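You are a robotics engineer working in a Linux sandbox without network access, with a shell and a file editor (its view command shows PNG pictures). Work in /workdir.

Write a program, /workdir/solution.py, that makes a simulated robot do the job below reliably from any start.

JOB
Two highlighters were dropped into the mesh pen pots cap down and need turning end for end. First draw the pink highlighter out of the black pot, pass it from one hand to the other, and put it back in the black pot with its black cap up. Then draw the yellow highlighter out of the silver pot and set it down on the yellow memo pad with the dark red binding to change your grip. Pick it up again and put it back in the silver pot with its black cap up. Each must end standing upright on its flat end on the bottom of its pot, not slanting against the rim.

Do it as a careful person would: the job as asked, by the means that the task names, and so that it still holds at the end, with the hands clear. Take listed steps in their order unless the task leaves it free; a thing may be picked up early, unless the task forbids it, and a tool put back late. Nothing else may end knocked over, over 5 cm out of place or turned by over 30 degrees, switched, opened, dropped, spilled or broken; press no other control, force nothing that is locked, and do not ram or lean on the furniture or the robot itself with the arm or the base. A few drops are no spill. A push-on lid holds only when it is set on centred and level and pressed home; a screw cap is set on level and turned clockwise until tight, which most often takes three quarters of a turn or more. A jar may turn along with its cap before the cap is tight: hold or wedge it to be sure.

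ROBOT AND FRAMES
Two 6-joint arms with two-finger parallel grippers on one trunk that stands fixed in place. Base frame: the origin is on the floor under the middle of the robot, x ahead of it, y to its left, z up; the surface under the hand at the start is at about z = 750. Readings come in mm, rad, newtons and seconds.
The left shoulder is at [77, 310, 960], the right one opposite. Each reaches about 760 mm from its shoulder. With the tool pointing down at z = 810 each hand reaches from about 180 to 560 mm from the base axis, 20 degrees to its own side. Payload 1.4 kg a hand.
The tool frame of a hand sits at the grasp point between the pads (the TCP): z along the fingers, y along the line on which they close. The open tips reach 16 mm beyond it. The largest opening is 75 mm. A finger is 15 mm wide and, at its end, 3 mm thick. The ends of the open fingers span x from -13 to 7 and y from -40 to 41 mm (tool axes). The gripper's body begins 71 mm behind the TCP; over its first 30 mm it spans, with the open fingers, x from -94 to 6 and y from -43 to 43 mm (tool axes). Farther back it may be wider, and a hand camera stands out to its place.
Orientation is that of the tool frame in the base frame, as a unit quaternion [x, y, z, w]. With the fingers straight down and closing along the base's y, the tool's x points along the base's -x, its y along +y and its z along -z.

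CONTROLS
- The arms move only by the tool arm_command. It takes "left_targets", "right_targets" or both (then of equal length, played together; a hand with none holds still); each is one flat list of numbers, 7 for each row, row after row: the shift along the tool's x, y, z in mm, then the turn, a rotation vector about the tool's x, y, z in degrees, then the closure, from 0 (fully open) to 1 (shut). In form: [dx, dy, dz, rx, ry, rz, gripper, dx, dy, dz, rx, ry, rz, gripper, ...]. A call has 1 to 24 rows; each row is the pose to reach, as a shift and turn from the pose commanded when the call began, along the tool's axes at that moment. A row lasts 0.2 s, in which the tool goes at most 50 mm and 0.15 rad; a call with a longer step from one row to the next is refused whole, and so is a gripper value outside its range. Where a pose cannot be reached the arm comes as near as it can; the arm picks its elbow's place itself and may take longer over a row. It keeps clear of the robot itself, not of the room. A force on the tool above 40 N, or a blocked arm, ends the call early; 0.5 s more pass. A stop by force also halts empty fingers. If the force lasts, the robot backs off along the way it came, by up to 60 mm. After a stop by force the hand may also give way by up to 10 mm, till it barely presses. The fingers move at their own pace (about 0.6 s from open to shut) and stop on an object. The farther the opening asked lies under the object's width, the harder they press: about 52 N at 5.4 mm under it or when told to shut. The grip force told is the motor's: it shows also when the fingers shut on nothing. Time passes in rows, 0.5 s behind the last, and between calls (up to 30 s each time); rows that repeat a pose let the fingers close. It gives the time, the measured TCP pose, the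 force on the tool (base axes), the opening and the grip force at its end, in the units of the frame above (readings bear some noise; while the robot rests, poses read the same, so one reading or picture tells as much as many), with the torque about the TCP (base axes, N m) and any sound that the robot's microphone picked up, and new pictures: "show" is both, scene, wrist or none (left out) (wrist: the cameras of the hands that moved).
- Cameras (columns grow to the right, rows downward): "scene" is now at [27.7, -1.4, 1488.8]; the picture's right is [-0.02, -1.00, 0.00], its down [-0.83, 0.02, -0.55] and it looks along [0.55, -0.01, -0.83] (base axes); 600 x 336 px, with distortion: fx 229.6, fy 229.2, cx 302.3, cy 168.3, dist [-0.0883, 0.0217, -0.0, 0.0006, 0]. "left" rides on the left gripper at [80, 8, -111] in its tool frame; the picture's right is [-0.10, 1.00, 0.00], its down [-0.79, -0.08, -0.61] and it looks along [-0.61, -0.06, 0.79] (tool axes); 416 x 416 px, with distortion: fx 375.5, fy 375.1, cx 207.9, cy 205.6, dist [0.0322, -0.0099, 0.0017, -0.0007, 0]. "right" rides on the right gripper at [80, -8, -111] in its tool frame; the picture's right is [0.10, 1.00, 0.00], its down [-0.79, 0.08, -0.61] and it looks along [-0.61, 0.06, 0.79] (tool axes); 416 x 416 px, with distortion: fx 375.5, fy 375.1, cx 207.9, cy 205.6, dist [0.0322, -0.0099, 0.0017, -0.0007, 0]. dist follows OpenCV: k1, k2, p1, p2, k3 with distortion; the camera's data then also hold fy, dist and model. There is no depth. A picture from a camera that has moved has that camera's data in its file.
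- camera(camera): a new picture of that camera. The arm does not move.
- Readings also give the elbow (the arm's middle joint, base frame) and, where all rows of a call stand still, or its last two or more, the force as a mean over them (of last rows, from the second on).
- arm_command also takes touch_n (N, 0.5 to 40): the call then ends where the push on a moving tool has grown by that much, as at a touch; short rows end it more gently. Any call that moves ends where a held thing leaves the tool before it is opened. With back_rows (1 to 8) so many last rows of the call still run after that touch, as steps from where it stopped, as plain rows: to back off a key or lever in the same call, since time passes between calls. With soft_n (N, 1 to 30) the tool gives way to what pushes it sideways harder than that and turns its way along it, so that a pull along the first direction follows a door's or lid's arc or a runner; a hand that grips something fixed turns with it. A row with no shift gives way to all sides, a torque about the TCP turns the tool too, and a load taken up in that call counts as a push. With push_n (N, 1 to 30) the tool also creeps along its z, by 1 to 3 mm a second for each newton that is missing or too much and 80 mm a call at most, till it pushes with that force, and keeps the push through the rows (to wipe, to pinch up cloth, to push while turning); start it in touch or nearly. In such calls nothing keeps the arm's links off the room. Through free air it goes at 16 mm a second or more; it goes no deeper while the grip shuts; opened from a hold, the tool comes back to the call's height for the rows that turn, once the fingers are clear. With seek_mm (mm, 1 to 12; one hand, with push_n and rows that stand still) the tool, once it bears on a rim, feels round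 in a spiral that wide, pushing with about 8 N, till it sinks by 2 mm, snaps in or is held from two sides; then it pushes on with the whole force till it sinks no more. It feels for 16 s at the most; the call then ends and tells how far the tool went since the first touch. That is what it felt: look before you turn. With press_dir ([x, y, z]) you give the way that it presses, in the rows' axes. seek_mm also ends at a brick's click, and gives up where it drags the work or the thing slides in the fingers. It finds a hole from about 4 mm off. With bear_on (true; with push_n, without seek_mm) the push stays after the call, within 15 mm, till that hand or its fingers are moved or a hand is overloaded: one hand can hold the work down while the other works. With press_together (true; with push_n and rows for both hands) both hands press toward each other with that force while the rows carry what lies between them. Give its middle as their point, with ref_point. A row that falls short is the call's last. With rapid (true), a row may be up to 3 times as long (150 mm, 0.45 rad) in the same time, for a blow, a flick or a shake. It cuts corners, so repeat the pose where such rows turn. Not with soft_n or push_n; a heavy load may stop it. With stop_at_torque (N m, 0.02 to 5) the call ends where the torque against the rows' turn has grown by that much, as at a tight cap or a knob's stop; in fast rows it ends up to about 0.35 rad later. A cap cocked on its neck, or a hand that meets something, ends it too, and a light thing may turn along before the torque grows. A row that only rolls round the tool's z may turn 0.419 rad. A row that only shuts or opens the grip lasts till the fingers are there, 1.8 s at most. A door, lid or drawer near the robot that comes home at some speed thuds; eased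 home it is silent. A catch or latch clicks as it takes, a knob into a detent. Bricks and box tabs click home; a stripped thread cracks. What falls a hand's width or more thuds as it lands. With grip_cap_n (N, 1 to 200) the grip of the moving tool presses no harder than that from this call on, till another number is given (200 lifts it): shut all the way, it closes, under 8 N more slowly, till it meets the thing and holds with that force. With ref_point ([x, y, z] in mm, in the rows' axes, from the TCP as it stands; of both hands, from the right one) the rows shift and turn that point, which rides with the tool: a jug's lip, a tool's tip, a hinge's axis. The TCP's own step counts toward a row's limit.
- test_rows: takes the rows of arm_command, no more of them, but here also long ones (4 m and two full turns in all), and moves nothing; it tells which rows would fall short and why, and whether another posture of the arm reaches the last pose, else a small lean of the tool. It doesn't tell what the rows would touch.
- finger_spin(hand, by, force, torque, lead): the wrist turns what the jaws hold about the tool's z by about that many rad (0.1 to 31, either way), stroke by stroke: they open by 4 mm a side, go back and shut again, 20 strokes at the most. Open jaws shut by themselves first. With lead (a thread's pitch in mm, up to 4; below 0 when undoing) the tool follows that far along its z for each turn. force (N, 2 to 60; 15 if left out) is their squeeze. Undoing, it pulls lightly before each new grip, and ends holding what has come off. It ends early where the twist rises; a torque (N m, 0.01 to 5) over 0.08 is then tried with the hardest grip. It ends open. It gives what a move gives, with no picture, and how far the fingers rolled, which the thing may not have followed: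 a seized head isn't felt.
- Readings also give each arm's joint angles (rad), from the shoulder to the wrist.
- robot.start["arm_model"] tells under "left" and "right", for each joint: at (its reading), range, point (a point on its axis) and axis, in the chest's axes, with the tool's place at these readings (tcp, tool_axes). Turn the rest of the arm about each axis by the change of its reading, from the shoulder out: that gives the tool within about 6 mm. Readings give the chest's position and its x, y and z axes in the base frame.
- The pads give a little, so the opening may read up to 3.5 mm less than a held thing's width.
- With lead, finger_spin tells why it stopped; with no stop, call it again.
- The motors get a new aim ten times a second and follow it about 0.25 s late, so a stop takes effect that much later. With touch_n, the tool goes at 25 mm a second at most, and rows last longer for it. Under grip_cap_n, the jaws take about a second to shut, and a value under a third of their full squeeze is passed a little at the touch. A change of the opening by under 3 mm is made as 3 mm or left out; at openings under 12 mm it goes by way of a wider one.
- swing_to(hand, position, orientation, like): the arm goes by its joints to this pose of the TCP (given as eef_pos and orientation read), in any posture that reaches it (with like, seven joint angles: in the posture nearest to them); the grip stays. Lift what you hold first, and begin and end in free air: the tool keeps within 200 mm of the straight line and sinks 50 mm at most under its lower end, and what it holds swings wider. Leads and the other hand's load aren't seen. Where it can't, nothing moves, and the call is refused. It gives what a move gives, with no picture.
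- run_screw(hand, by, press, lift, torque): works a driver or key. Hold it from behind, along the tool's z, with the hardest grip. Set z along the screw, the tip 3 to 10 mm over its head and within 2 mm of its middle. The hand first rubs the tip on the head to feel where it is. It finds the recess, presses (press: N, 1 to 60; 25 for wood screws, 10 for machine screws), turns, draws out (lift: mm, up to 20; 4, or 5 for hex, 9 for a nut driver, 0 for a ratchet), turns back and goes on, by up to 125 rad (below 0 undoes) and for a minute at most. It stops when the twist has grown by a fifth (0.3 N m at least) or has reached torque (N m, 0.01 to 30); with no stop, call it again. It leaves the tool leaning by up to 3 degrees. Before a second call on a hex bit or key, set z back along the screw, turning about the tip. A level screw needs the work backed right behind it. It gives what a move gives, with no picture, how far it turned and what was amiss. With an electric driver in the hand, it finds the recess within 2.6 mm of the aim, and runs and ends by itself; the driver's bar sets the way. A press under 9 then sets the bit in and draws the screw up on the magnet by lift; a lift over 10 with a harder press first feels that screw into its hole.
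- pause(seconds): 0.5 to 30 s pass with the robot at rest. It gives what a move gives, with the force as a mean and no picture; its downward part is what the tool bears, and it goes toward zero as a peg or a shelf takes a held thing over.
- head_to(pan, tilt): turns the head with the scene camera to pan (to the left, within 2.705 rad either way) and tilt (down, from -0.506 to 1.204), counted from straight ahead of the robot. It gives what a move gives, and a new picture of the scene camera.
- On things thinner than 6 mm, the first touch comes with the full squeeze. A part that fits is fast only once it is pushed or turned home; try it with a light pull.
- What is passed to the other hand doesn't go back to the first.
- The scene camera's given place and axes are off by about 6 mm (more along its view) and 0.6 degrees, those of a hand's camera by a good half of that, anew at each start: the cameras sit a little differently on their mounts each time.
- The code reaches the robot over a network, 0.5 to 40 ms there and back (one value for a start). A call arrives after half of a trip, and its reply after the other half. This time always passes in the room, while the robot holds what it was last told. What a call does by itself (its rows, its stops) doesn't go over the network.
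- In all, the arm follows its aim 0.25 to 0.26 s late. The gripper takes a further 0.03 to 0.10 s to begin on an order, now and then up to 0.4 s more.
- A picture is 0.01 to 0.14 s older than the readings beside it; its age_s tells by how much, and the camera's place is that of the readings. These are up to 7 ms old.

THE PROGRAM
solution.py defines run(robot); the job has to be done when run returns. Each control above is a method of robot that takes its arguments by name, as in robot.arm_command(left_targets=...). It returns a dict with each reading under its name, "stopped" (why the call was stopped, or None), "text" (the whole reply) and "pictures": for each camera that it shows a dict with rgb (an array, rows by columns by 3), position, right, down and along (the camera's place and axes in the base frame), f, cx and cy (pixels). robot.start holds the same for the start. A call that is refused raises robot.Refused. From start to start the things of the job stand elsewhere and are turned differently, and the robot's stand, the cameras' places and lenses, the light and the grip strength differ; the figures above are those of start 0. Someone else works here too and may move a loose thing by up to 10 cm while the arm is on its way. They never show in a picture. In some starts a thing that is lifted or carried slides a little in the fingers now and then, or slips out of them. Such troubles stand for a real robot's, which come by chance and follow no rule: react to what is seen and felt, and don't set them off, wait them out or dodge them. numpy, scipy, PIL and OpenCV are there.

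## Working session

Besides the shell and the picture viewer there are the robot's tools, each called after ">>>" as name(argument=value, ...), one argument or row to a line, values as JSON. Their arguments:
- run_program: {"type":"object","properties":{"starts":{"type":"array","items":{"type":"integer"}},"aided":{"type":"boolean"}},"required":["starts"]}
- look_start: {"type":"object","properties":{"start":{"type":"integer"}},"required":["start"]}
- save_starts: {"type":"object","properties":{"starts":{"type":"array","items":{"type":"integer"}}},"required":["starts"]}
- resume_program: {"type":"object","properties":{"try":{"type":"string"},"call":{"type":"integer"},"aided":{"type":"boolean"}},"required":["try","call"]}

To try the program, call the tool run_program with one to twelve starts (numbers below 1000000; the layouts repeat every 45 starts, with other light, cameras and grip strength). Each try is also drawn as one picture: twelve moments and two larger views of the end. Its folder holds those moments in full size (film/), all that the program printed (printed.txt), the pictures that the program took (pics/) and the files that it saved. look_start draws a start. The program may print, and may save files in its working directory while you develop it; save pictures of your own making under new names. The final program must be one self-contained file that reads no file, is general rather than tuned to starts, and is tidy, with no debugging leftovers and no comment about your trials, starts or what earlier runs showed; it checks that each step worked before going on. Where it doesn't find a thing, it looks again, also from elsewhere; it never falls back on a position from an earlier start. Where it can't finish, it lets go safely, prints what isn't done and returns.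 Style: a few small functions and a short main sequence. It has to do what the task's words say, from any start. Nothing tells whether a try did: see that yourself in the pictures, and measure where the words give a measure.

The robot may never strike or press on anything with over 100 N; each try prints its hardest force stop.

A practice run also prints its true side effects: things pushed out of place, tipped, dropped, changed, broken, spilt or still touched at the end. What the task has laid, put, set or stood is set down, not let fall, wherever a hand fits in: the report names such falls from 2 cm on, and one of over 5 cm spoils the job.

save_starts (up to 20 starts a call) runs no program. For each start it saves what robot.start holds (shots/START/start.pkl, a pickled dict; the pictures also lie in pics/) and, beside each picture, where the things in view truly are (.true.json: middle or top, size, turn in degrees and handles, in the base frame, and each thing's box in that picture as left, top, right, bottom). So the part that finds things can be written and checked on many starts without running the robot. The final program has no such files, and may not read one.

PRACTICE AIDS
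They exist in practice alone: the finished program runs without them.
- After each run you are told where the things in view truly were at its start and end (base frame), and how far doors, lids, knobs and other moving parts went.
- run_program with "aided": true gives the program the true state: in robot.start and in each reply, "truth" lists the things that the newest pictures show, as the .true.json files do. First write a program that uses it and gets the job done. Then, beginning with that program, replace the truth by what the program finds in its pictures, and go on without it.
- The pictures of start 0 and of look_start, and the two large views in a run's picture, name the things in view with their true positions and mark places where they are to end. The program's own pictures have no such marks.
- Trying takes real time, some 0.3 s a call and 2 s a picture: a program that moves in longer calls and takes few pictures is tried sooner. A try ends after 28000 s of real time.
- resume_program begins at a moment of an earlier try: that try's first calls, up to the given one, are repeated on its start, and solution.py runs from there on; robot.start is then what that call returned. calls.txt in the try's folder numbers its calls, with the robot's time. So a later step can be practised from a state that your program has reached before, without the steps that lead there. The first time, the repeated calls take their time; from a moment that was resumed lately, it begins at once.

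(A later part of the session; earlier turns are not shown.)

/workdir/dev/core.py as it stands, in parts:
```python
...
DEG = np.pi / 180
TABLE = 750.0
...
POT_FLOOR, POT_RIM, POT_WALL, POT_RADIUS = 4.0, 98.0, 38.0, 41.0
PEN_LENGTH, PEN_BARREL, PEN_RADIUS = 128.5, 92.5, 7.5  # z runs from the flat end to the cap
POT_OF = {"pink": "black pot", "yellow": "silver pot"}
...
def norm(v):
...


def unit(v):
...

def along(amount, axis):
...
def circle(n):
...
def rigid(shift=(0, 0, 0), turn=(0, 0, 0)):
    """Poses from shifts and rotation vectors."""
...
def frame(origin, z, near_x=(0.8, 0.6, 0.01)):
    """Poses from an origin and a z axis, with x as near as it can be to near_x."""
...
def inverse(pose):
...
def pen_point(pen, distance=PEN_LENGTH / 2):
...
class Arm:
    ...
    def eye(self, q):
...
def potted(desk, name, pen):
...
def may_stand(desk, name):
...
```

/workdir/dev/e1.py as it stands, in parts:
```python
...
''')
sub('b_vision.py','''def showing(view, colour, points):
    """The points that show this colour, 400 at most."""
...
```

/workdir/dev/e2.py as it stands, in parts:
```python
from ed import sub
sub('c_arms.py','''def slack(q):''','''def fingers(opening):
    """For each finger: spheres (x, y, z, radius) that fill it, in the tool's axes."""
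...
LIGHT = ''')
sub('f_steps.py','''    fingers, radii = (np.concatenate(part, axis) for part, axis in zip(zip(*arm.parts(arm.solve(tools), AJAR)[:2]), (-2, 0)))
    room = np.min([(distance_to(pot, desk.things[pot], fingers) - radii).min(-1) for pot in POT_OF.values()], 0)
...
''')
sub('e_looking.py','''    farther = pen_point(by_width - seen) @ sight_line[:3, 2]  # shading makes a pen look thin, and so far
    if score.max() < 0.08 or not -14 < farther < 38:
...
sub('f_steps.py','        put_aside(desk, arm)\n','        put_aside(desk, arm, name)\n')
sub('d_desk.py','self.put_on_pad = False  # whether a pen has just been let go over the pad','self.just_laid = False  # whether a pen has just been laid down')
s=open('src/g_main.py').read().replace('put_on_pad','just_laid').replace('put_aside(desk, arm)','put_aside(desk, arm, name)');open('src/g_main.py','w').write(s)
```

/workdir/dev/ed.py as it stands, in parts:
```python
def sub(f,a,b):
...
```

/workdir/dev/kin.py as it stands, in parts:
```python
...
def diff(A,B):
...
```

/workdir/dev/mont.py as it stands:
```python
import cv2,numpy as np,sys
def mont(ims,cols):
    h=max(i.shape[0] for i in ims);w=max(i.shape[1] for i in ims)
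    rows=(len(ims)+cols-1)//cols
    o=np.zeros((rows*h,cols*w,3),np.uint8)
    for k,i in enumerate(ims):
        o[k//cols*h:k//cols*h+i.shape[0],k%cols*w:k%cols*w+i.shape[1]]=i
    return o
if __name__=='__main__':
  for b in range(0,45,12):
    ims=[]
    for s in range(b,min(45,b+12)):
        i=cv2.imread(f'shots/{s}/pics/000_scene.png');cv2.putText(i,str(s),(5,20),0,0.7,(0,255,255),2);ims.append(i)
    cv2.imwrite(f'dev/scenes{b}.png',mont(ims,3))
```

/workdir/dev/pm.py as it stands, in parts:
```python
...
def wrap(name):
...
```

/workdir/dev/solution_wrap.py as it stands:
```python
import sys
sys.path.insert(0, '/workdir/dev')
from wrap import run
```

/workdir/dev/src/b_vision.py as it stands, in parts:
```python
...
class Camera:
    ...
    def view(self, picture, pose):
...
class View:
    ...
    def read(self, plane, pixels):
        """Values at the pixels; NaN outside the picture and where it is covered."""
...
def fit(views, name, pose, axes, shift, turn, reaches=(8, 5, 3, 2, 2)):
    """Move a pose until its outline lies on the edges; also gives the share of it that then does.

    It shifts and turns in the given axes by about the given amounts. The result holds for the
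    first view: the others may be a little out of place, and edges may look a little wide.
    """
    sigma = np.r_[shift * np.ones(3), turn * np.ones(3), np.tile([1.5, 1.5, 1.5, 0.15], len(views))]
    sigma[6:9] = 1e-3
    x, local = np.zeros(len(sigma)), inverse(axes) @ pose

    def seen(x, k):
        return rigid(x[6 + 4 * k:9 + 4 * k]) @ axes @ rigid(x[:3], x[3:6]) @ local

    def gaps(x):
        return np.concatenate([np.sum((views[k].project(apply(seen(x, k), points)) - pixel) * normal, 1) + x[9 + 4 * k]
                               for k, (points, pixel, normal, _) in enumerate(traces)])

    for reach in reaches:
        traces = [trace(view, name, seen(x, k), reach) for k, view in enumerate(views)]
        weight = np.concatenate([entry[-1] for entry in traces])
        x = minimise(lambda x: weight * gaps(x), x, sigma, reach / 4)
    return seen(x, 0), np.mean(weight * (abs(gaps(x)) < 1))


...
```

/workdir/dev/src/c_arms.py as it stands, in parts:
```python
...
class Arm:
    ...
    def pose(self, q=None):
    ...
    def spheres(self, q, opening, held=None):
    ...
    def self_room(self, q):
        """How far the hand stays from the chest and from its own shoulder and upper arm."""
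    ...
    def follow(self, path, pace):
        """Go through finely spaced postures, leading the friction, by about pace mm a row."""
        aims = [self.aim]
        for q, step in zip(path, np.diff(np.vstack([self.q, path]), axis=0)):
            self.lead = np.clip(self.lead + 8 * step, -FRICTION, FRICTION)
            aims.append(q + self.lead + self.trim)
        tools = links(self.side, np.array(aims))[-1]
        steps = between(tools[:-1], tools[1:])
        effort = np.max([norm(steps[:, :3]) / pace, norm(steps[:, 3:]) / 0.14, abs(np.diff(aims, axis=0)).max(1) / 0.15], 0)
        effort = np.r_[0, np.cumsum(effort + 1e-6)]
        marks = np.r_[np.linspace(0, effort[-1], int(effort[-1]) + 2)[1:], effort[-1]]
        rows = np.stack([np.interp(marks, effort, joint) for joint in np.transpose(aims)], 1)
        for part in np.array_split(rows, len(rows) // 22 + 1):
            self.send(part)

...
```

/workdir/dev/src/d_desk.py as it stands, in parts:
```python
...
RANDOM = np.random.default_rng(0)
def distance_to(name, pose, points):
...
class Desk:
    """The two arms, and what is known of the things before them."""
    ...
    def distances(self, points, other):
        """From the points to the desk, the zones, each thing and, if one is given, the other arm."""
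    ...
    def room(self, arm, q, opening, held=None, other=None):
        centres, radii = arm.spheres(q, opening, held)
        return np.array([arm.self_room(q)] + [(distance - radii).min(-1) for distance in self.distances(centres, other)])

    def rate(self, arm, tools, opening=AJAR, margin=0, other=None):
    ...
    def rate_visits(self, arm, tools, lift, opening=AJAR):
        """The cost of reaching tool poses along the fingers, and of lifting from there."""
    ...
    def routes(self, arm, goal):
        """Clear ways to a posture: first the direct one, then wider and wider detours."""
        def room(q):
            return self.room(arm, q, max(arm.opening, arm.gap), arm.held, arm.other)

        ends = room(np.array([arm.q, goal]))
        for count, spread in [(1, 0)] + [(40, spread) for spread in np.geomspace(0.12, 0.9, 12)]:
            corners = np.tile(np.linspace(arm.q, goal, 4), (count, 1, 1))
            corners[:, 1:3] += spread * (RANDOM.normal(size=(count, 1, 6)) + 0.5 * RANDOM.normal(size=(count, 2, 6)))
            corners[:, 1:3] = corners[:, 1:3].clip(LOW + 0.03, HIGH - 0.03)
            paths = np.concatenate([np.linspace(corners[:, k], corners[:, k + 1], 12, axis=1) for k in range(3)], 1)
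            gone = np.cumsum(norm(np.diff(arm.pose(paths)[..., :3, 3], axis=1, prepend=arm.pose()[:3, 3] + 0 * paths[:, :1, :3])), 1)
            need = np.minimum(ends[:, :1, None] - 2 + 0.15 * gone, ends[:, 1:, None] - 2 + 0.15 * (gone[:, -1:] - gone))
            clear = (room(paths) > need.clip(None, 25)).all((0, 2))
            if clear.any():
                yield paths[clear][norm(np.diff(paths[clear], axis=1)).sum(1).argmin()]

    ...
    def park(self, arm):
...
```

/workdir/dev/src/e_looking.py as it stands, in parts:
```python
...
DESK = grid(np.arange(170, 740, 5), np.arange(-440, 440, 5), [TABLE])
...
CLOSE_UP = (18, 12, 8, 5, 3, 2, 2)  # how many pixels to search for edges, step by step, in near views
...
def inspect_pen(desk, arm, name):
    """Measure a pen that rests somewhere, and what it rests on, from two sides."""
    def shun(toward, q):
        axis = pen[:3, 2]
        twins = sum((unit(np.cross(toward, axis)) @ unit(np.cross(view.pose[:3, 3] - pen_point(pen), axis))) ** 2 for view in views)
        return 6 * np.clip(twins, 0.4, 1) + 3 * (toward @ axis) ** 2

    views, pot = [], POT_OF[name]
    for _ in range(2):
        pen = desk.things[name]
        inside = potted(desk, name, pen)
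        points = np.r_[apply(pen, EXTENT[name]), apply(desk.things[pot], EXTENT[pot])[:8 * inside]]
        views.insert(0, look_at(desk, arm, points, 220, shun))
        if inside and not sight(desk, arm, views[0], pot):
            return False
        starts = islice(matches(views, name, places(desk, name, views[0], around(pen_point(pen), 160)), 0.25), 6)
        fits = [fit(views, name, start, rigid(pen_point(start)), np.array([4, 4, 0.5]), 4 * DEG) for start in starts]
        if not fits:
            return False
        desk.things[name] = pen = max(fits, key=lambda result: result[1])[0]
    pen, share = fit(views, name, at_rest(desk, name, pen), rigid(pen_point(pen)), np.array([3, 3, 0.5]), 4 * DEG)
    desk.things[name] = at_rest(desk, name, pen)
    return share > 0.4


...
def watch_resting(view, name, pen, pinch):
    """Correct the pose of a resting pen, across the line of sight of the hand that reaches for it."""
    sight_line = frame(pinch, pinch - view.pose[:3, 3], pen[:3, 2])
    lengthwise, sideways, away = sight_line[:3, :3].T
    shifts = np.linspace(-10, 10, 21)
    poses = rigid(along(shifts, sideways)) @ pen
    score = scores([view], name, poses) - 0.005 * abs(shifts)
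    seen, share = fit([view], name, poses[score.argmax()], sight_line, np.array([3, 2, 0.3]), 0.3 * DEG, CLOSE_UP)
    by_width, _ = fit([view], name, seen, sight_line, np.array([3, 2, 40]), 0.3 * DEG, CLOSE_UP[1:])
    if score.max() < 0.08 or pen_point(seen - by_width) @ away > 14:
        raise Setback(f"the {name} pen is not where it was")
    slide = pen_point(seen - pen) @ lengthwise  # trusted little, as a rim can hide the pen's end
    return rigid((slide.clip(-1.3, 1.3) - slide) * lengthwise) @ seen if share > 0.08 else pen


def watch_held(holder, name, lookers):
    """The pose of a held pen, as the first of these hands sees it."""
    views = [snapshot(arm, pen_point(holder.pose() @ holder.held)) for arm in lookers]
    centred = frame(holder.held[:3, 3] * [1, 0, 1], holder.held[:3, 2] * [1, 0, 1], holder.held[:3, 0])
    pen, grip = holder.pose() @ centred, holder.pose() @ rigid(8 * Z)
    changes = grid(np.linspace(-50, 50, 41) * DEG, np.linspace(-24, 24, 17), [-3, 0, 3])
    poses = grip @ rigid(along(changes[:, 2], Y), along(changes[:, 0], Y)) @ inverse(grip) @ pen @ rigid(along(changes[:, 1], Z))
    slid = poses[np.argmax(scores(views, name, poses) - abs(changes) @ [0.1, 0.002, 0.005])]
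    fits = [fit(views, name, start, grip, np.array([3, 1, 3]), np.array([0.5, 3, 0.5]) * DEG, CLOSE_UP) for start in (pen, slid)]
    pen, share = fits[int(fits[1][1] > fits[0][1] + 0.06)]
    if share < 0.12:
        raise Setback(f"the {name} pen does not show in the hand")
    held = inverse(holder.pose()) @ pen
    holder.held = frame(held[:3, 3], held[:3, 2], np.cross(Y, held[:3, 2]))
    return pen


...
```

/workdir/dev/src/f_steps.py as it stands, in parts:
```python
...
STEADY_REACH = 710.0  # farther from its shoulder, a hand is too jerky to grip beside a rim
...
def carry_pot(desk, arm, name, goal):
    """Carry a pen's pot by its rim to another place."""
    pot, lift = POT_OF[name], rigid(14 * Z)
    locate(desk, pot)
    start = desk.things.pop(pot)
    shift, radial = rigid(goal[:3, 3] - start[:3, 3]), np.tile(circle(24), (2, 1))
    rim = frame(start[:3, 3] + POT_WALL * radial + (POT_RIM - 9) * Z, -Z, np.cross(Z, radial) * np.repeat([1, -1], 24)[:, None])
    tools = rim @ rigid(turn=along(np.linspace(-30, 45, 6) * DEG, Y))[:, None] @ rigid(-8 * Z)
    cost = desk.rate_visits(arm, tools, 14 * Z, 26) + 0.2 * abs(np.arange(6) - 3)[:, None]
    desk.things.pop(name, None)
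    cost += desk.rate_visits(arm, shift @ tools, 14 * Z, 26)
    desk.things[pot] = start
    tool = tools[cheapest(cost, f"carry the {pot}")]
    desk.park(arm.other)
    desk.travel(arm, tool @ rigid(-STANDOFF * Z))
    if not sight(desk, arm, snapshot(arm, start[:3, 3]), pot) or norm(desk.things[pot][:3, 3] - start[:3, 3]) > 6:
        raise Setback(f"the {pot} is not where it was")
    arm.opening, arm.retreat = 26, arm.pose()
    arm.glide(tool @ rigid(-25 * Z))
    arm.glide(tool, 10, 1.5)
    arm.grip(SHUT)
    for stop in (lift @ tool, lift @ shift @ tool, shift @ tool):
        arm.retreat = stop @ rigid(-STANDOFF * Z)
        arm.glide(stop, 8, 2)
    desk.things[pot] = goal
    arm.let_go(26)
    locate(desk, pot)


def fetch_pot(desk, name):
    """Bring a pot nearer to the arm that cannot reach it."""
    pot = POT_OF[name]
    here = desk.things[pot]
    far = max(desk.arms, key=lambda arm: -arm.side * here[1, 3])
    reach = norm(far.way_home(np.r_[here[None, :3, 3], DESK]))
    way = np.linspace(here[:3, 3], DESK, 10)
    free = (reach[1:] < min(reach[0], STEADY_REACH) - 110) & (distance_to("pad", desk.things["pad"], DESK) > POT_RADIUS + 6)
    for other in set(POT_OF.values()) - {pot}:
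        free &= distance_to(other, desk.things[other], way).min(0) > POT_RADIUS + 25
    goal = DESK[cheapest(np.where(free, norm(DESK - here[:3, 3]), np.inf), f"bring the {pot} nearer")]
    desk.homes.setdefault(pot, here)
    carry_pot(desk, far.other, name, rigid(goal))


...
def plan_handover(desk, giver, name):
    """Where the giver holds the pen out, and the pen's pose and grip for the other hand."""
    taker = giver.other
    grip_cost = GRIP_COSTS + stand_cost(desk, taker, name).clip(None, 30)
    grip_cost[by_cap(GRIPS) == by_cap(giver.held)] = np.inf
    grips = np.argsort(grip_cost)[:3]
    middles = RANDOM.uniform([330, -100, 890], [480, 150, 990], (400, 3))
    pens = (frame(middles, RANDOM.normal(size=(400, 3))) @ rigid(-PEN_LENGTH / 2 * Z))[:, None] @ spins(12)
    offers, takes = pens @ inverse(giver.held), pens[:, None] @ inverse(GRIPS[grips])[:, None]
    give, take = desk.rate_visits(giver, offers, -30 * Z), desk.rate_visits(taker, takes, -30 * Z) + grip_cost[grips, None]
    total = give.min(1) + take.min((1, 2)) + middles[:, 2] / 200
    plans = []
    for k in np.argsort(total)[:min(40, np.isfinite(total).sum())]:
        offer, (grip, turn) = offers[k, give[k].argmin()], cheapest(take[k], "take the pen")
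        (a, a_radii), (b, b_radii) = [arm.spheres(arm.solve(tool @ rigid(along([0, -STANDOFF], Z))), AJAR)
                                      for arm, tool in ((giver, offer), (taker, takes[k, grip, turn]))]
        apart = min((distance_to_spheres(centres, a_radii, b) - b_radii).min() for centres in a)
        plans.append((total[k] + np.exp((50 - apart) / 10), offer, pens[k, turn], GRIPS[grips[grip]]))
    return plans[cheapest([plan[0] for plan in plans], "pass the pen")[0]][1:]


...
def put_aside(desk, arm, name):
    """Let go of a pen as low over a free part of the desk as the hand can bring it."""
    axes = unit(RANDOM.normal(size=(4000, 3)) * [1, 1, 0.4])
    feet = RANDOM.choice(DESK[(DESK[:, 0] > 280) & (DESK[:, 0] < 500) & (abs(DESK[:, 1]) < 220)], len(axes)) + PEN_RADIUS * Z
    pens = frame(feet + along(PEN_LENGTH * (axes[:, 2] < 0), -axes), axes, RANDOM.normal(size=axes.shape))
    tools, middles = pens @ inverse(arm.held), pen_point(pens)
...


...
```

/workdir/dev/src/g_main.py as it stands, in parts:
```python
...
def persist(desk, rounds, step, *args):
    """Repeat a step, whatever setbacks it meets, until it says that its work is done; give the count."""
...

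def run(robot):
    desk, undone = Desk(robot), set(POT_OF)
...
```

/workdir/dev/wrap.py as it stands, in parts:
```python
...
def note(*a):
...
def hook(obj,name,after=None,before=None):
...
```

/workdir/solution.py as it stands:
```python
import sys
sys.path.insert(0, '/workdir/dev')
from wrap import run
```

```bash
cd /workdir/dev; python - <<'E'
from ed import sub
sub('c_arms.py','''        effort = np.max([norm(steps[:, :3]) / pace, norm(steps[:, 3:]) / 0.14, abs(np.diff(aims, axis=0)).max(1) / 0.15], 0)
''','''        swings = abs(np.diff(aims, axis=0)).max(1)
        effort = np.max([norm(steps[:, :3]) / pace, norm(steps[:, 3:]) / 0.14, swings / 0.15], 0)
''')
sub('d_desk.py','''        centres, radii = arm.spheres(q, opening, held)
        return np.array([arm.self_room(q)] + [(distance - radii).min(-1) for distance in self.distances(centres, other)])
''','''        """For the robot itself and for each obstacle: how far the arm stays from it."""
        centres, radii = arm.spheres(q, opening, held)
        return np.array([arm.self_room(q)] + [(gap - radii).min(-1) for gap in self.distances(centres, other)])
''')
sub('d_desk.py','''            gone = np.cumsum(norm(np.diff(arm.pose(paths)[..., :3, 3], axis=1, prepend=arm.pose()[:3, 3] + 0 * paths[:, :1, :3])), 1)
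''','''            tips = arm.pose(paths)[..., :3, 3]
            gone = np.cumsum(norm(np.diff(tips, axis=1, prepend=tips[:, :1])), 1)
''')
sub('e_looking.py','''        axis = pen[:3, 2]
        twins = sum((unit(np.cross(toward, axis)) @ unit(np.cross(view.pose[:3, 3] - pen_point(pen), axis))) ** 2 for view in views)
        return 6 * np.clip(twins, 0.4, 1) + 3 * (toward @ axis) ** 2
''','''        axis = pen[:3, 2]
        earlier = [unit(np.cross(view.pose[:3, 3] - pen_point(pen), axis)) for view in views]
        sameness = sum((unit(np.cross(toward, axis)) @ side) ** 2 for side in earlier)
        return 6 * np.clip(sameness, 0.4, 1) + 3 * (toward @ axis) ** 2
''')
sub('e_looking.py','''    poses = grip @ rigid(along(changes[:, 2], Y), along(changes[:, 0], Y)) @ inverse(grip) @ pen @ rigid(along(changes[:, 1], Z))
''','''    swivel, slide, offset = changes.T
    poses = grip @ rigid(along(offset, Y), along(swivel, Y)) @ inverse(grip) @ pen @ rigid(along(slide, Z))
''')
sub('e_looking.py','''    fits = [fit(views, name, start, grip, np.array([3, 1, 3]), np.array([0.5, 3, 0.5]) * DEG, CLOSE_UP) for start in (pen, slid)]
''','''    fits = [fit(views, name, start, grip, (3, 1, 3), np.array([0.5, 3, 0.5]) * DEG, CLOSE_UP) for start in (pen, slid)]
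''')
sub('b_vision.py','np.r_[shift * np.ones(3), turn * np.ones(3),','np.r_[np.ones(3) * shift, np.ones(3) * turn,')
for a,b in (('np.array([4, 4, 0.5])','(4, 4, 0.5)'),('np.array([3, 3, 0.5])','(3, 3, 0.5)'),('np.array([3, 2, 0.3])','(3, 2, 0.3)'),('np.array([3, 2, 40])','(3, 2, 40)')): sub('e_looking.py',a,b)
sub('f_steps.py','''    rim = frame(start[:3, 3] + POT_WALL * radial + (POT_RIM - 9) * Z, -Z, np.cross(Z, radial) * np.repeat([1, -1], 24)[:, None])
''','''    tangent = np.cross(Z, radial) * np.repeat([1, -1], 24)[:, None]
    rim = frame(start[:3, 3] + POT_WALL * radial + (POT_RIM - 9) * Z, -Z, tangent)
''')
sub('f_steps.py','''    free = (reach[1:] < min(reach[0], STEADY_REACH) - 110) & (distance_to("pad", desk.things["pad"], DESK) > POT_RADIUS + 6)
''','''    free = reach[1:] < min(reach[0], STEADY_REACH) - 110
    free &= distance_to("pad", desk.things["pad"], DESK) > POT_RADIUS + 6
''')
sub('f_steps.py','''    give, take = desk.rate_visits(giver, offers, -30 * Z), desk.rate_visits(taker, takes, -30 * Z) + grip_cost[grips, None]
''','''    give = desk.rate_visits(giver, offers, -30 * Z)
    take = desk.rate_visits(taker, takes, -30 * Z) + grip_cost[grips, None]
''')
sub('f_steps.py','''    feet = RANDOM.choice(DESK[(DESK[:, 0] > 280) & (DESK[:, 0] < 500) & (abs(DESK[:, 1]) < 220)], len(axes)) + PEN_RADIUS * Z
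''','''    feet = RANDOM.uniform([280, -220, TABLE], [500, 220, TABLE], axes.shape) + PEN_RADIUS * Z
''')
s=open('src/g_main.py').read()
s=s[:s.index('def run(robot)')]+'''def turn_over(desk, name):
    """See a pen through its steps, and give their count. Whatever happens, the hands end empty."""
    try:
        return persist(desk, 30, advance, name)
    finally:
        persist(desk, 5, empty_hands, name)


def run(robot):
    desk, undone = Desk(robot), set(POT_OF)
    try:
        persist(desk, 5, survey)
        # Work on one pen can upset the other, so the job ends only on a pen that needs nothing more.
        for name in list(POT_OF) * 3:
            undone.add(name)
            steps = turn_over(desk, name)
            undone.remove(name)
            if steps == 0:
                break
        print("Both highlighters stand cap up in their pots.")
    except Setback as why:
        print(f"Stopped, as {why}. Not turned over: the {' and the '.join(sorted(undone))} highlighter.")
    for arm in desk.arms:
        with suppress(Setback):
            desk.park(arm)
'''
s=s.replace('''def turn_over(''','''def empty_hands(desk, name):
    for arm in desk.arms:
        if arm.held is not None:
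            put_aside(desk, arm, name)
    return True


def turn_over(''')
open('src/g_main.py','w').write(s)
E
sh build.sh; awk 'length>120{print FILENAME":"FNR": "$0}' src/*.py; sh pmall.sh
```

```text
0 574 4.7 R0t r 4.5 s0.0 541 pass 6.5 3 17.9 L105t r 2.7 s0.2 597 5.3 R-60t r 15.7 s0.0 383 4
1 588 3.9 L60t r 4.6 s0.0 457 pass 8.0 3 12.3 L105t r 4.8 s0.0 609 3.3 L75t 4
2 705 4.4 L75t r 4.3 s0.0 487 pass 6.7 3 15.0 R-45t r 2.7 s0.2 514 2.8 L75t 4
3 755 12.4 L90t r 2.1 s0.2 554 pass 9.5 3 8.3 L90t r 4.4 s0.0 594 2.8 L75t 4
4 634 3.5 L-20t r 5.2 s0.0 338 pass 5.7 3 12.7 R-60t r 5.0 s0.0 400 4.4 L75t 4
5 579 4.4 R90t r 4.4 s0.0 602 pass 6.1 3 8.7 R90t r 4.4 s0.0 404 3.3 R60t 4
6 650 4.0 L60t r 4.6 s0.0 446 pass 6.7 3 10.8 R-45t r 5.3 s0.0 388 3.1 L60t 4
7 632 4.3 R20t r 4.3 s0.0 596 pass 6.2 3 10.2 L105t r 4.8 s0.0 568 2.7 L75t 4
8 787 bring 246.9 carry 0.8 9.8 R40t r 2.9 s0.1 528 pass 6.2 5 15.9 L90t r 2.0 s0.3 571 2.9 L75t 4
9 657 4.0 L0t r 4.5 s0.0 439 pass 6.1 3 13.5 L105t r 4.8 s0.0 636 2.9 L60d r 19.6 s0.0 391 4
10 643 4.0 L60t r 4.6 s0.0 457 pass 7.2 3 12.9 L105t r 4.8 s0.0 599 3.2 L75t 4
11 708 7.1 R40t r 4.8 s0.0 672 pass 7.4 3 8.5 L90t r 4.4 s0.0 600 3.2 L60t 4
12 733 4.4 L75t r 4.3 s0.0 507 pass 7.3 3 8.2 L90t r 4.4 s0.0 599 2.6 L75t 4
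13 576 4.2 L75t r 4.3 s0.0 511 pass 6.6 3 8.4 L90t r 4.4 s0.0 612 2.8 L75t 4
14 522 3.9 L-20t r 5.2 s0.0 436 pass 6.0 3 21.0 R-45t r 1.7 s0.4 355 2.6 L60t 4
15 633 4.2 L90t r 4.4 s0.0 537 pass 6.0 3 14.2 L90t r 2.1 s0.2 581 2.7 L75t 4
16 742 4.5 L0t r 4.5 s0.0 460 pass 6.4 3 7.6 L90t r 4.4 s0.0 562 2.8 L75t 4
17 657 7.1 L-60t r 5.0 s0.0 485 pass 5.9 3 8.4 L105t r 4.8 s0.0 599 2.7 L75t 4
18 655 4.3 L75t r 4.3 s0.0 485 pass 6.9 3 17.3 R-45t r 2.7 s0.2 449 4.5 R75t 4
19 631 3.9 L60t r 4.6 s0.0 421 pass 6.5 3 10.9 L105t r 4.8 s0.0 568 1.7 L75d 4
20 629 4.2 L75t r 4.3 s0.0 484 pass 6.2 3 9.4 R-60t r 5.0 s0.0 419 2.5 L60t 4
21 704 5.3 L60t r 4.6 s0.0 425 pass 7.3 3 8.7 L90t r 4.4 s0.0 563 3.4 L75t 4
22 710 7.7 L75t r 3.0 s0.1 461 pass 6.8 3 9.2 L90t r 4.4 s0.0 514 3.7 L75t 4
23 571 4.1 L0t r 4.5 s0.0 468 pass 6.1 3 18.8 L60t r 1.3 s0.4 547 4.0 L75t 4
24 657 4.0 L0t r 4.5 s0.0 443 pass 6.1 3 7.6 L90t r 4.4 s0.0 600 2.5 L60t 4
25 630 4.2 L20t r 5.4 s0.0 371 pass 6.0 3 11.3 L90t r 4.4 s0.0 514 2.7 L60t 4
26 625 4.5 L0t r 4.5 s0.0 452 pass 5.6 3 19.9 L-45t r 1.5 s0.5 518 2.6 R60t 4
27 657 3.7 L-20t r 5.2 s0.0 407 pass 6.2 3 8.5 L90t r 4.4 s0.0 600 3.0 L75t 4
28 740 8.1 L60t r 2.9 s0.1 510 pass 6.7 3 7.8 L90t r 4.4 s0.0 574 2.7 L60t 4
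29 657 4.2 L75t r 4.3 s0.0 506 pass 6.6 3 8.5 L90t r 4.4 s0.0 530 2.9 L60t r 17.9 s0.0 366 4
30 645 4.0 L0t r 4.5 s0.0 467 pass 6.7 3 9.0 L90t r 4.4 s0.0 599 2.7 L60t 4
31 679 4.0 L60t r 4.6 s0.0 470 pass 6.9 3 8.1 L90t r 4.4 s0.0 600 2.9 L75t 4
32 763 12.9 L-60t r 3.6 s0.1 541 pass 8.8 3 10.0 L105t r 4.8 s0.0 647 2.7 L75t 4
33 657 3.7 L-20t r 5.2 s0.0 403 pass 5.9 3 7.9 L90t r 4.4 s0.0 600 2.6 L75t 4
34 750 5.2 L0t r 4.5 s0.0 475 pass 6.5 3 25.4 L90t r 4.4 s0.0 599 15.4 L60t r 18.4 s0.0 493 pass 6.3 5
35 657 4.3 L75t r 4.3 s0.0 496 pass 7.6 3 10.6 L105t r 4.8 s0.0 609 2.7 L60t 4
36 648 4.4 R20t r 4.3 s0.0 606 pass 6.5 3 12.2 L90t r 3.1 s0.1 546 2.6 L60t 4
37 552 4.5 L0t r 5.0 s0.0 431 pass 6.3 3 9.2 R90t r 4.4 s0.0 466 3.2 R60t 4
38 719 4.3 L75t r 4.3 s0.0 492 pass 6.8 3 11.8 L105t r 4.8 s0.0 590 2.7 L60t 4
39 657 4.1 L75t r 4.3 s0.0 506 pass 7.0 3 27.0 L90t r 4.4 s0.0 599 15.6 L60t pass 6.5 5
40 676 4.0 L0t r 4.5 s0.0 452 pass 6.0 3 8.5 L105t r 4.8 s0.0 606 2.9 L75t 4
41 747 7.2 L-20t r 4.1 s0.1 443 pass 6.8 3 8.4 L90t r 4.4 s0.0 580 2.8 L75t 4
42 647 4.2 L75t r 4.3 s0.0 502 pass 6.7 3 8.6 L105t r 4.8 s0.0 599 2.8 L75t 4
43 581 4.6 R90t r 4.4 s0.0 607 pass 6.0 3 14.4 R-45t r 2.7 s0.2 383 2.6 L60t 4
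44 581 3.9 L-20t r 5.2 s0.0 380 pass 5.6 3 13.1 L90t r 4.4 s0.0 519 6.5 R-60t 4
```

```bash
cd /workdir/dev; cat > wrap_ev.py <<'E'
"emulates things being moved, by shifting the program's beliefs"
import wrap,core
from core import *
def run(robot):
    rng=np.random.default_rng(int(abs(robot.start['left_eef_pos'][0]*10)));done=set()
    plan=set(rng.choice(['pick pink','stand pink','pad','pick yellow','repick','stand yellow'],3,replace=False))
    def shift(desk,key,*names):
        if key in done or key not in plan: return
        done.add(key);p=pen_point(desk.things[names[0]],0)
        for _ in range(300):
            d=rng.uniform(50,95)*circle(360)[rng.integers(360)];n=p+d
            if 320<n[0]<540 and -140<n[1]<260 and all(distance_to(o,T,n*[1,1,0]+755*Z)>(95 if names[0]=='pad' else 60) for o,T in desk.things.items() if o not in names and o not in POT_OF and not(o=='pad' and key=='repick')): break
        else: return
        print('EVENT',key,d.round());wrap.note('EVENT',key,d)
        for n in names: desk.things[n]=rigid(d)@desk.things[n]
        desk.sightings[:]=[(n,a,q,inverse(a.eye(q))@rigid(d)@a.eye(q)@s if n in names else s) for n,a,q,s in desk.sightings]
    def main(r):
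        def before_pick(desk,name):
            if potted(desk,name,desk.things[name]):
                if name=='yellow': shift(desk,'pad','pad')
                shift(desk,'pick '+name,POT_OF[name],name)
            else: shift(desk,'repick',name)
        def before_go(desk,arm,name):
            if may_stand(desk,name): shift(desk,'stand '+name,POT_OF[name])
        wrap.hook(core,'pick',before=before_pick);wrap.hook(core,'go_on',before=before_go)
        core.run(r)
    wrap.run(robot,main)
E
cd ..; sed 's/from wrap import/from wrap_ev import/' dev/solution_wrap.py > solution.py; cat solution.py
```

```text
import sys
sys.path.insert(0, '/workdir/dev')
from wrap_ev import run
```

>>> run_program(
  starts=[1,6,13,20,24],
)

```text
start 1: the program ran to its end; ended at 349 s after 243 calls; force stops 0; side effects: none; picture: runs/022_start1/film.png
truly, at the start (base frame, mm): highlighter middle [462.0, 130.0, 816.0], turned -132.0 degrees; pen pot top [455.0, 136.0, 754.0], turned -131.0 degrees; highlighter middle [400.0, -188.0, 815.0], turned -169.0 degrees; memo pad middle [300.0, -48.0, 754.0], turned -112.0 degrees; pen pot spare top [400.0, -180.0, 754.0], turned 0.0 degrees; artificial flower bunch middle [257.0, 461.0, 852.0], turned 4.0 degrees; marker cap middle [392.0, 465.0, 862.0], turned 83.0 degrees; marker cap middle [406.0, 465.0, 862.0], turned 90.0 degrees; marker cap middle [403.0, 507.0, 861.0], turned 180.0 degrees; flower pot middle [273.0, 478.0, 781.0], turned 4.0 degrees; black-capped marker middle [393.0, 446.0, 814.0], turned 83.0 degrees; pen pot middle [400.0, -180.0, 799.0], turned 0.0 degrees; blue-capped marker middle [406.0, 446.0, 814.0], turned 90.0 degrees; red-capped marker middle [404.0, 488.0, 814.0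], turned 180.0 degrees; highlighter cap middle [400.0, -163.0, 773.0], turned -169.0 degrees; ballpoint cap middle [491.0, 409.0, 865.0], turned 90.0 degrees
truly, at the end (base frame, mm): highlighter middle [455.0, 133.0, 815.0], turned 82.0 degrees; pen pot top [455.0, 136.0, 754.0], turned -131.0 degrees; highlighter middle [400.0, -179.0, 815.0], turned -5.0 degrees; memo pad middle [300.0, -48.0, 754.0], turned -112.0 degrees; pen pot spare top [400.0, -180.0, 754.0], turned 0.0 degrees; artificial flower bunch middle [257.0, 461.0, 852.0], turned 4.0 degrees; marker cap middle [392.0, 465.0, 862.0], turned 83.0 degrees; marker cap middle [406.0, 465.0, 862.0], turned 90.0 degrees; marker cap middle [403.0, 507.0, 861.0], turned 180.0 degrees; ballpoint cap middle [491.0, 409.0, 865.0], turned 90.0 degrees; black-capped marker middle [393.0, 446.0, 814.0], turned 83.0 degrees; ballpoint cap middle [491.0, 445.0, 862.0], turned 89.0 degrees; blue-capped marker middle [406.0, 446.0, 814.0], turned 90.0 degrees; ballpoint cap middle [511.0, 409.0, 865.0], turned 22.0 degrees; red-capped marker middle [404.0, 488.0, 814.0], turned 180.0 degrees; ballpoint cap middle [514.0, 445.0, 862.0], turned 8.0 degrees
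EVENT pick pink [-5. 57.  0.]
[57] Setback: the pink pen is not where it was
EVENT stand pink [ 47. -67.   0.]
[103] Setback: the black pot has been moved
EVENT pick yellow [35. 52.  0.]
[147] Setback: the yellow pen is not where it was
[241] Both highlighters stand cap up in their pots.

start 6: the program ran to its end; ended at 310 s after 225 calls; force stops 0; side effects: none; picture: runs/022_start6/film.png
truly, at the start (base frame, mm): highlighter middle [476.0, 209.0, 816.0], turned -83.0 degrees; pen pot top [467.0, 208.0, 754.0], turned -83.0 degrees; highlighter middle [399.0, -107.0, 815.0], turned 45.0 degrees; memo pad middle [289.0, 110.0, 754.0], turned 99.0 degrees; pen pot middle [404.0, -114.0, 799.0], turned -146.0 degrees; pen pot middle [467.0, 208.0, 799.0], turned -83.0 degrees; highlighter cap middle [452.0, 205.0, 773.0], turned -83.0 degrees; highlighter cap middle [414.0, -128.0, 773.0], turned 45.0 degrees; ballpoint cap middle [491.0, 459.0, 865.0], turned 90.0 degrees; artificial flower bunch middle [257.0, 511.0, 852.0], turned 4.0 degrees; marker cap middle [392.0, 515.0, 862.0], turned 83.0 degrees; ballpoint cap middle [511.0, 459.0, 865.0], turned 22.0 degrees; marker cap middle [406.0, 515.0, 862.0], turned 90.0 degrees; black-capped marker middle [393.0, 496.0, 814.0], turned 83.0 degrees; blue-capped marker middle [406.0, 496.0, 814.0], turned 90.0 degrees; ballpoint cap middle [491.0, 495.0, 862.0], turned 89.0 degrees
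truly, at the end (base frame, mm): highlighter middle [465.0, 209.0, 815.0], turned 60.0 degrees; highlighter middle [402.0, -116.0, 815.0], turned 6.0 degrees; memo pad middle [289.0, 109.0, 754.0], turned 99.0 degrees; pen pot spare top [404.0, -114.0, 754.0], turned -145.0 degrees; artificial flower bunch middle [257.0, 511.0, 852.0], turned 4.0 degrees; marker cap middle [392.0, 515.0, 862.0], turned 83.0 degrees; marker cap middle [406.0, 515.0, 862.0], turned 90.0 degrees; ballpoint cap middle [491.0, 459.0, 865.0], turned 90.0 degrees; marker cap middle [403.0, 557.0, 861.0], turned 180.0 degrees; ballpoint cap middle [511.0, 459.0, 865.0], turned 22.0 degrees; black-capped marker middle [393.0, 496.0, 814.0], turned 83.0 degrees; blue-capped marker middle [406.0, 496.0, 814.0], turned 90.0 degrees; highlighter cap middle [465.0, 209.0, 864.0], turned 60.0 degrees; ballpoint cap middle [514.0, 495.0, 862.0], turned 8.0 degrees; red-capped marker middle [404.0, 538.0, 814.0], turned 180.0 degrees; flower pot middle [273.0, 528.0, 781.0], turned 4.0 degrees
EVENT pick pink [41. 49.  0.]
[54] Setback: the pink pen is not where it was
EVENT stand pink [ 67. -50.   0.]
[100] Setback: the black pot has been moved
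EVENT stand yellow [-69.  35.   0.]
[186] Setback: the silver pot has been moved
[223] Both highlighters stand cap up in their pots.

start 13: the program ran to its end; ended at 554 s after 378 calls; force stops 0; side effects: none; picture: runs/022_start13/film.png
truly, at the start (base frame, mm): highlighter middle [502.0, 81.0, 816.0], turned -92.0 degrees; pen pot top [493.0, 81.0, 754.0], turned -92.0 degrees; highlighter middle [461.0, -142.0, 815.0], turned -164.0 degrees; memo pad middle [332.0, 132.0, 754.0], turned 51.0 degrees; pen pot spare top [460.0, -134.0, 754.0], turned 5.0 degrees; pen pot middle [460.0, -134.0, 799.0], turned 5.0 degrees; highlighter cap middle [458.0, -117.0, 773.0], turned -164.0 degrees; pen pot middle [493.0, 81.0, 799.0], turned -92.0 degrees; highlighter cap middle [477.0, 81.0, 773.0], turned -92.0 degrees; artificial flower bunch middle [307.0, 511.0, 852.0], turned 4.0 degrees; ballpoint cap middle [541.0, 459.0, 865.0], turned 90.0 degrees; marker cap middle [442.0, 515.0, 862.0], turned 83.0 degrees; marker cap middle [456.0, 515.0, 862.0], turned 90.0 degrees; black-capped marker middle [443.0, 496.0, 814.0], turned 83.0 degrees; blue-capped marker middle [456.0, 496.0, 814.0], turned 90.0 degrees; ballpoint cap middle [561.0, 459.0, 865.0], turned 22.0 degrees
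truly, at the end (base frame, mm): highlighter middle [490.0, 81.0, 815.0], turned 50.0 degrees; highlighter middle [354.0, 210.0, 763.0], turned -10.0 degrees; memo pad middle [332.0, 132.0, 754.0], turned 51.0 degrees; pen pot spare top [460.0, -134.0, 754.0], turned 5.0 degrees; artificial flower bunch middle [307.0, 511.0, 852.0], turned 4.0 degrees; marker cap middle [442.0, 515.0, 862.0], turned 83.0 degrees; marker cap middle [456.0, 515.0, 862.0], turned 90.0 degrees; ballpoint cap middle [541.0, 459.0, 865.0], turned 90.0 degrees; marker cap middle [453.0, 557.0, 861.0], turned 180.0 degrees; blue-capped marker middle [456.0, 496.0, 814.0], turned 90.0 degrees; ballpoint cap middle [561.0, 459.0, 865.0], turned 22.0 degrees; flower pot middle [323.0, 528.0, 781.0], turned 4.0 degrees; red-capped marker middle [454.0, 538.0, 814.0], turned 180.0 degrees; pen stand middle [500.0, 509.0, 791.0], turned 0.0 degrees; ballpoint cap middle [551.0, 558.0, 864.0], turned -89.0 degrees; highlighter cap middle [347.0, 161.0, 767.0], turned -10.0 degrees
EVENT pick pink [ 30. -51.   0.]
[56] Setback: the pink pen is not where it was
EVENT pad [16. 77.  0.]
EVENT repick [ 16. -76.   0.]
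[178] Setback: there is no way to grip the yellow pen
[184] Setback: there is no way to grip the yellow pen
[190] Setback: there is no way to grip the yellow pen
[199] Setback: the yellow pen is not where it was
[207] Setback: there is no way to grip the yellow pen
[214] Setback: there is no way to grip the yellow pen
[224] Setback: the yellow pen is not where it was
[233] Setback: there is no way to grip the yellow pen
[239] Setback: there is no way to grip the yellow pen
[245] Setback: there is no way to grip the yellow pen
[251] Setback: there is no way to grip the yellow pen
[257] Setback: there is no way to grip the yellow pen
[263] Setback: there is no way to grip the yellow pen
[270] Setback: there is no way to grip the yellow pen
[276] Setback: there is no way to grip the yellow pen
[283] Setback: there is no way to grip the yellow pen
[292] Setback: the yellow pen is not where it was
[303] Setback: the yellow pen is not where it was
[311] Setback: there is no way to grip the yellow pen
[320] Setback: the yellow pen is not where it was
[331] Setback: the yellow pen is not where it was
[339] Setback: there is no way to grip the yellow pen
[346] Setback: there is no way to grip the yellow pen
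[352] Setback: there is no way to grip the yellow pen
[358] Setback: there is no way to grip the yellow pen
[364] Setback: there is no way to grip the yellow pen
[370] Setback: there is no way to grip the yellow pen
[376] Setback: there is no way to grip the yellow pen
[376] Stopped, as there were too many setbacks. Not turned over: the yellow highlighter.

start 20: the program ran to its end; ended at 332 s after 240 calls; force stops 0; side effects: none; picture: runs/022_start20/film.png
truly, at the start (base frame, mm): highlighter middle [503.0, 143.0, 816.0], turned -154.0 degrees; pen pot top [499.0, 151.0, 754.0], turned -154.0 degrees; highlighter middle [432.0, -124.0, 815.0], turned 18.0 degrees; memo pad middle [347.0, 118.0, 754.0], turned -85.0 degrees; artificial flower bunch middle [307.0, 511.0, 852.0], turned 4.0 degrees; marker cap middle [442.0, 515.0, 862.0], turned 83.0 degrees; flower pot middle [323.0, 528.0, 781.0], turned 4.0 degrees; pen pot middle [433.0, -132.0, 799.0], turned -173.0 degrees; marker cap middle [456.0, 515.0, 862.0], turned 90.0 degrees; marker cap middle [453.0, 557.0, 861.0], turned 180.0 degrees; highlighter cap middle [435.0, -149.0, 773.0], turned 18.0 degrees; black-capped marker middle [443.0, 496.0, 814.0], turned 83.0 degrees; blue-capped marker middle [456.0, 496.0, 814.0], turned 90.0 degrees; red-capped marker middle [454.0, 538.0, 814.0], turned 180.0 degrees; ballpoint cap middle [541.0, 459.0, 865.0], turned 90.0 degrees; ballpoint cap middle [541.0, 495.0, 862.0], turned 89.0 degrees
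truly, at the end (base frame, mm): highlighter middle [505.0, 147.0, 815.0], turned -128.0 degrees; pen pot top [499.0, 151.0, 754.0], turned -154.0 degrees; highlighter middle [431.0, -135.0, 815.0], turned 6.0 degrees; memo pad middle [347.0, 118.0, 754.0], turned -85.0 degrees; pen pot spare top [433.0, -132.0, 754.0], turned -173.0 degrees; artificial flower bunch middle [307.0, 511.0, 852.0], turned 4.0 degrees; marker cap middle [442.0, 515.0, 862.0], turned 83.0 degrees; marker cap middle [453.0, 557.0, 861.0], turned 180.0 degrees; ballpoint cap middle [541.0, 459.0, 865.0], turned 90.0 degrees; flower pot middle [323.0, 528.0, 781.0], turned 4.0 degrees; ballpoint cap middle [541.0, 495.0, 862.0], turned 89.0 degrees; red-capped marker middle [454.0, 538.0, 814.0], turned 180.0 degrees; highlighter cap middle [431.0, -135.0, 864.0], turned 6.0 degrees; pen stand middle [500.0, 509.0, 791.0], turned 0.0 degrees; highlighter cap middle [505.0, 147.0, 864.0], turned -128.0 degrees; pen pot middle [433.0, -132.0, 799.0], turned -173.0 degrees
EVENT pick pink [ -3. -91.  -0.]
[55] Setback: the pink pen is not where it was
EVENT stand pink [ 17. -51.   0.]
[107] Setback: the black pot has been moved
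EVENT repick [ 47. -33.   0.]
[183] Setback: the yellow pen is not where it was
[238] Both highlighters stand cap up in their pots.

start 24: the program ran to its end; ended at 384 s after 280 calls; force stops 0; side effects: none; picture: runs/022_start24/film.png
truly, at the start (base frame, mm): highlighter middle [530.0, 117.0, 816.0], turned 31.0 degrees; highlighter middle [450.0, -138.0, 815.0], turned -169.0 degrees; memo pad middle [366.0, 106.0, 754.0], turned 1.0 degrees; pen pot spare top [450.0, -130.0, 754.0], turned 0.0 degrees; artificial flower bunch middle [307.0, 511.0, 852.0], turned 4.0 degrees; marker cap middle [442.0, 515.0, 862.0], turned 83.0 degrees; flower pot middle [323.0, 528.0, 781.0], turned 4.0 degrees; marker cap middle [456.0, 515.0, 862.0], turned 90.0 degrees; marker cap middle [453.0, 557.0, 861.0], turned 180.0 degrees; black-capped marker middle [443.0, 496.0, 814.0], turned 83.0 degrees; blue-capped marker middle [456.0, 496.0, 814.0], turned 90.0 degrees; red-capped marker middle [454.0, 538.0, 814.0], turned 180.0 degrees; pen pot middle [450.0, -130.0, 799.0], turned 0.0 degrees; highlighter cap middle [450.0, -113.0, 773.0], turned -169.0 degrees; ballpoint cap middle [541.0, 459.0, 865.0], turned 90.0 degrees; ballpoint cap middle [541.0, 495.0, 862.0], turned 89.0 degrees
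truly, at the end (base frame, mm): highlighter middle [535.0, 109.0, 815.0], turned 122.0 degrees; pen pot top [535.0, 110.0, 754.0], turned 32.0 degrees; highlighter middle [444.0, -133.0, 815.0], turned 23.0 degrees; memo pad middle [366.0, 106.0, 754.0], turned 0.0 degrees; pen pot spare top [450.0, -130.0, 754.0], turned 0.0 degrees; artificial flower bunch middle [307.0, 511.0, 852.0], turned 4.0 degrees; marker cap middle [442.0, 515.0, 862.0], turned 83.0 degrees; marker cap middle [456.0, 515.0, 862.0], turned 90.0 degrees; marker cap middle [453.0, 557.0, 861.0], turned 180.0 degrees; ballpoint cap middle [541.0, 459.0, 865.0], turned 90.0 degrees; blue-capped marker middle [456.0, 496.0, 814.0], turned 90.0 degrees; flower pot middle [323.0, 528.0, 781.0], turned 4.0 degrees; ballpoint cap middle [541.0, 495.0, 862.0], turned 89.0 degrees; red-capped marker middle [454.0, 538.0, 814.0], turned 180.0 degrees; highlighter cap middle [444.0, -133.0, 864.0], turned 23.0 degrees; ballpoint cap middle [564.0, 495.0, 862.0], turned 8.0 degrees
EVENT pick pink [-55. -29.  -0.]
[57] Setback: the pink pen is not where it was
EVENT stand pink [-55.  73.   0.]
[109] Setback: the black pot has been moved
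EVENT pick yellow [-30.  79.   0.]
[154] Setback: the yellow pen is not where it was
[217] Setback: left arm: the pen slipped out
[278] Both highlighters stand cap up in their pots.
```

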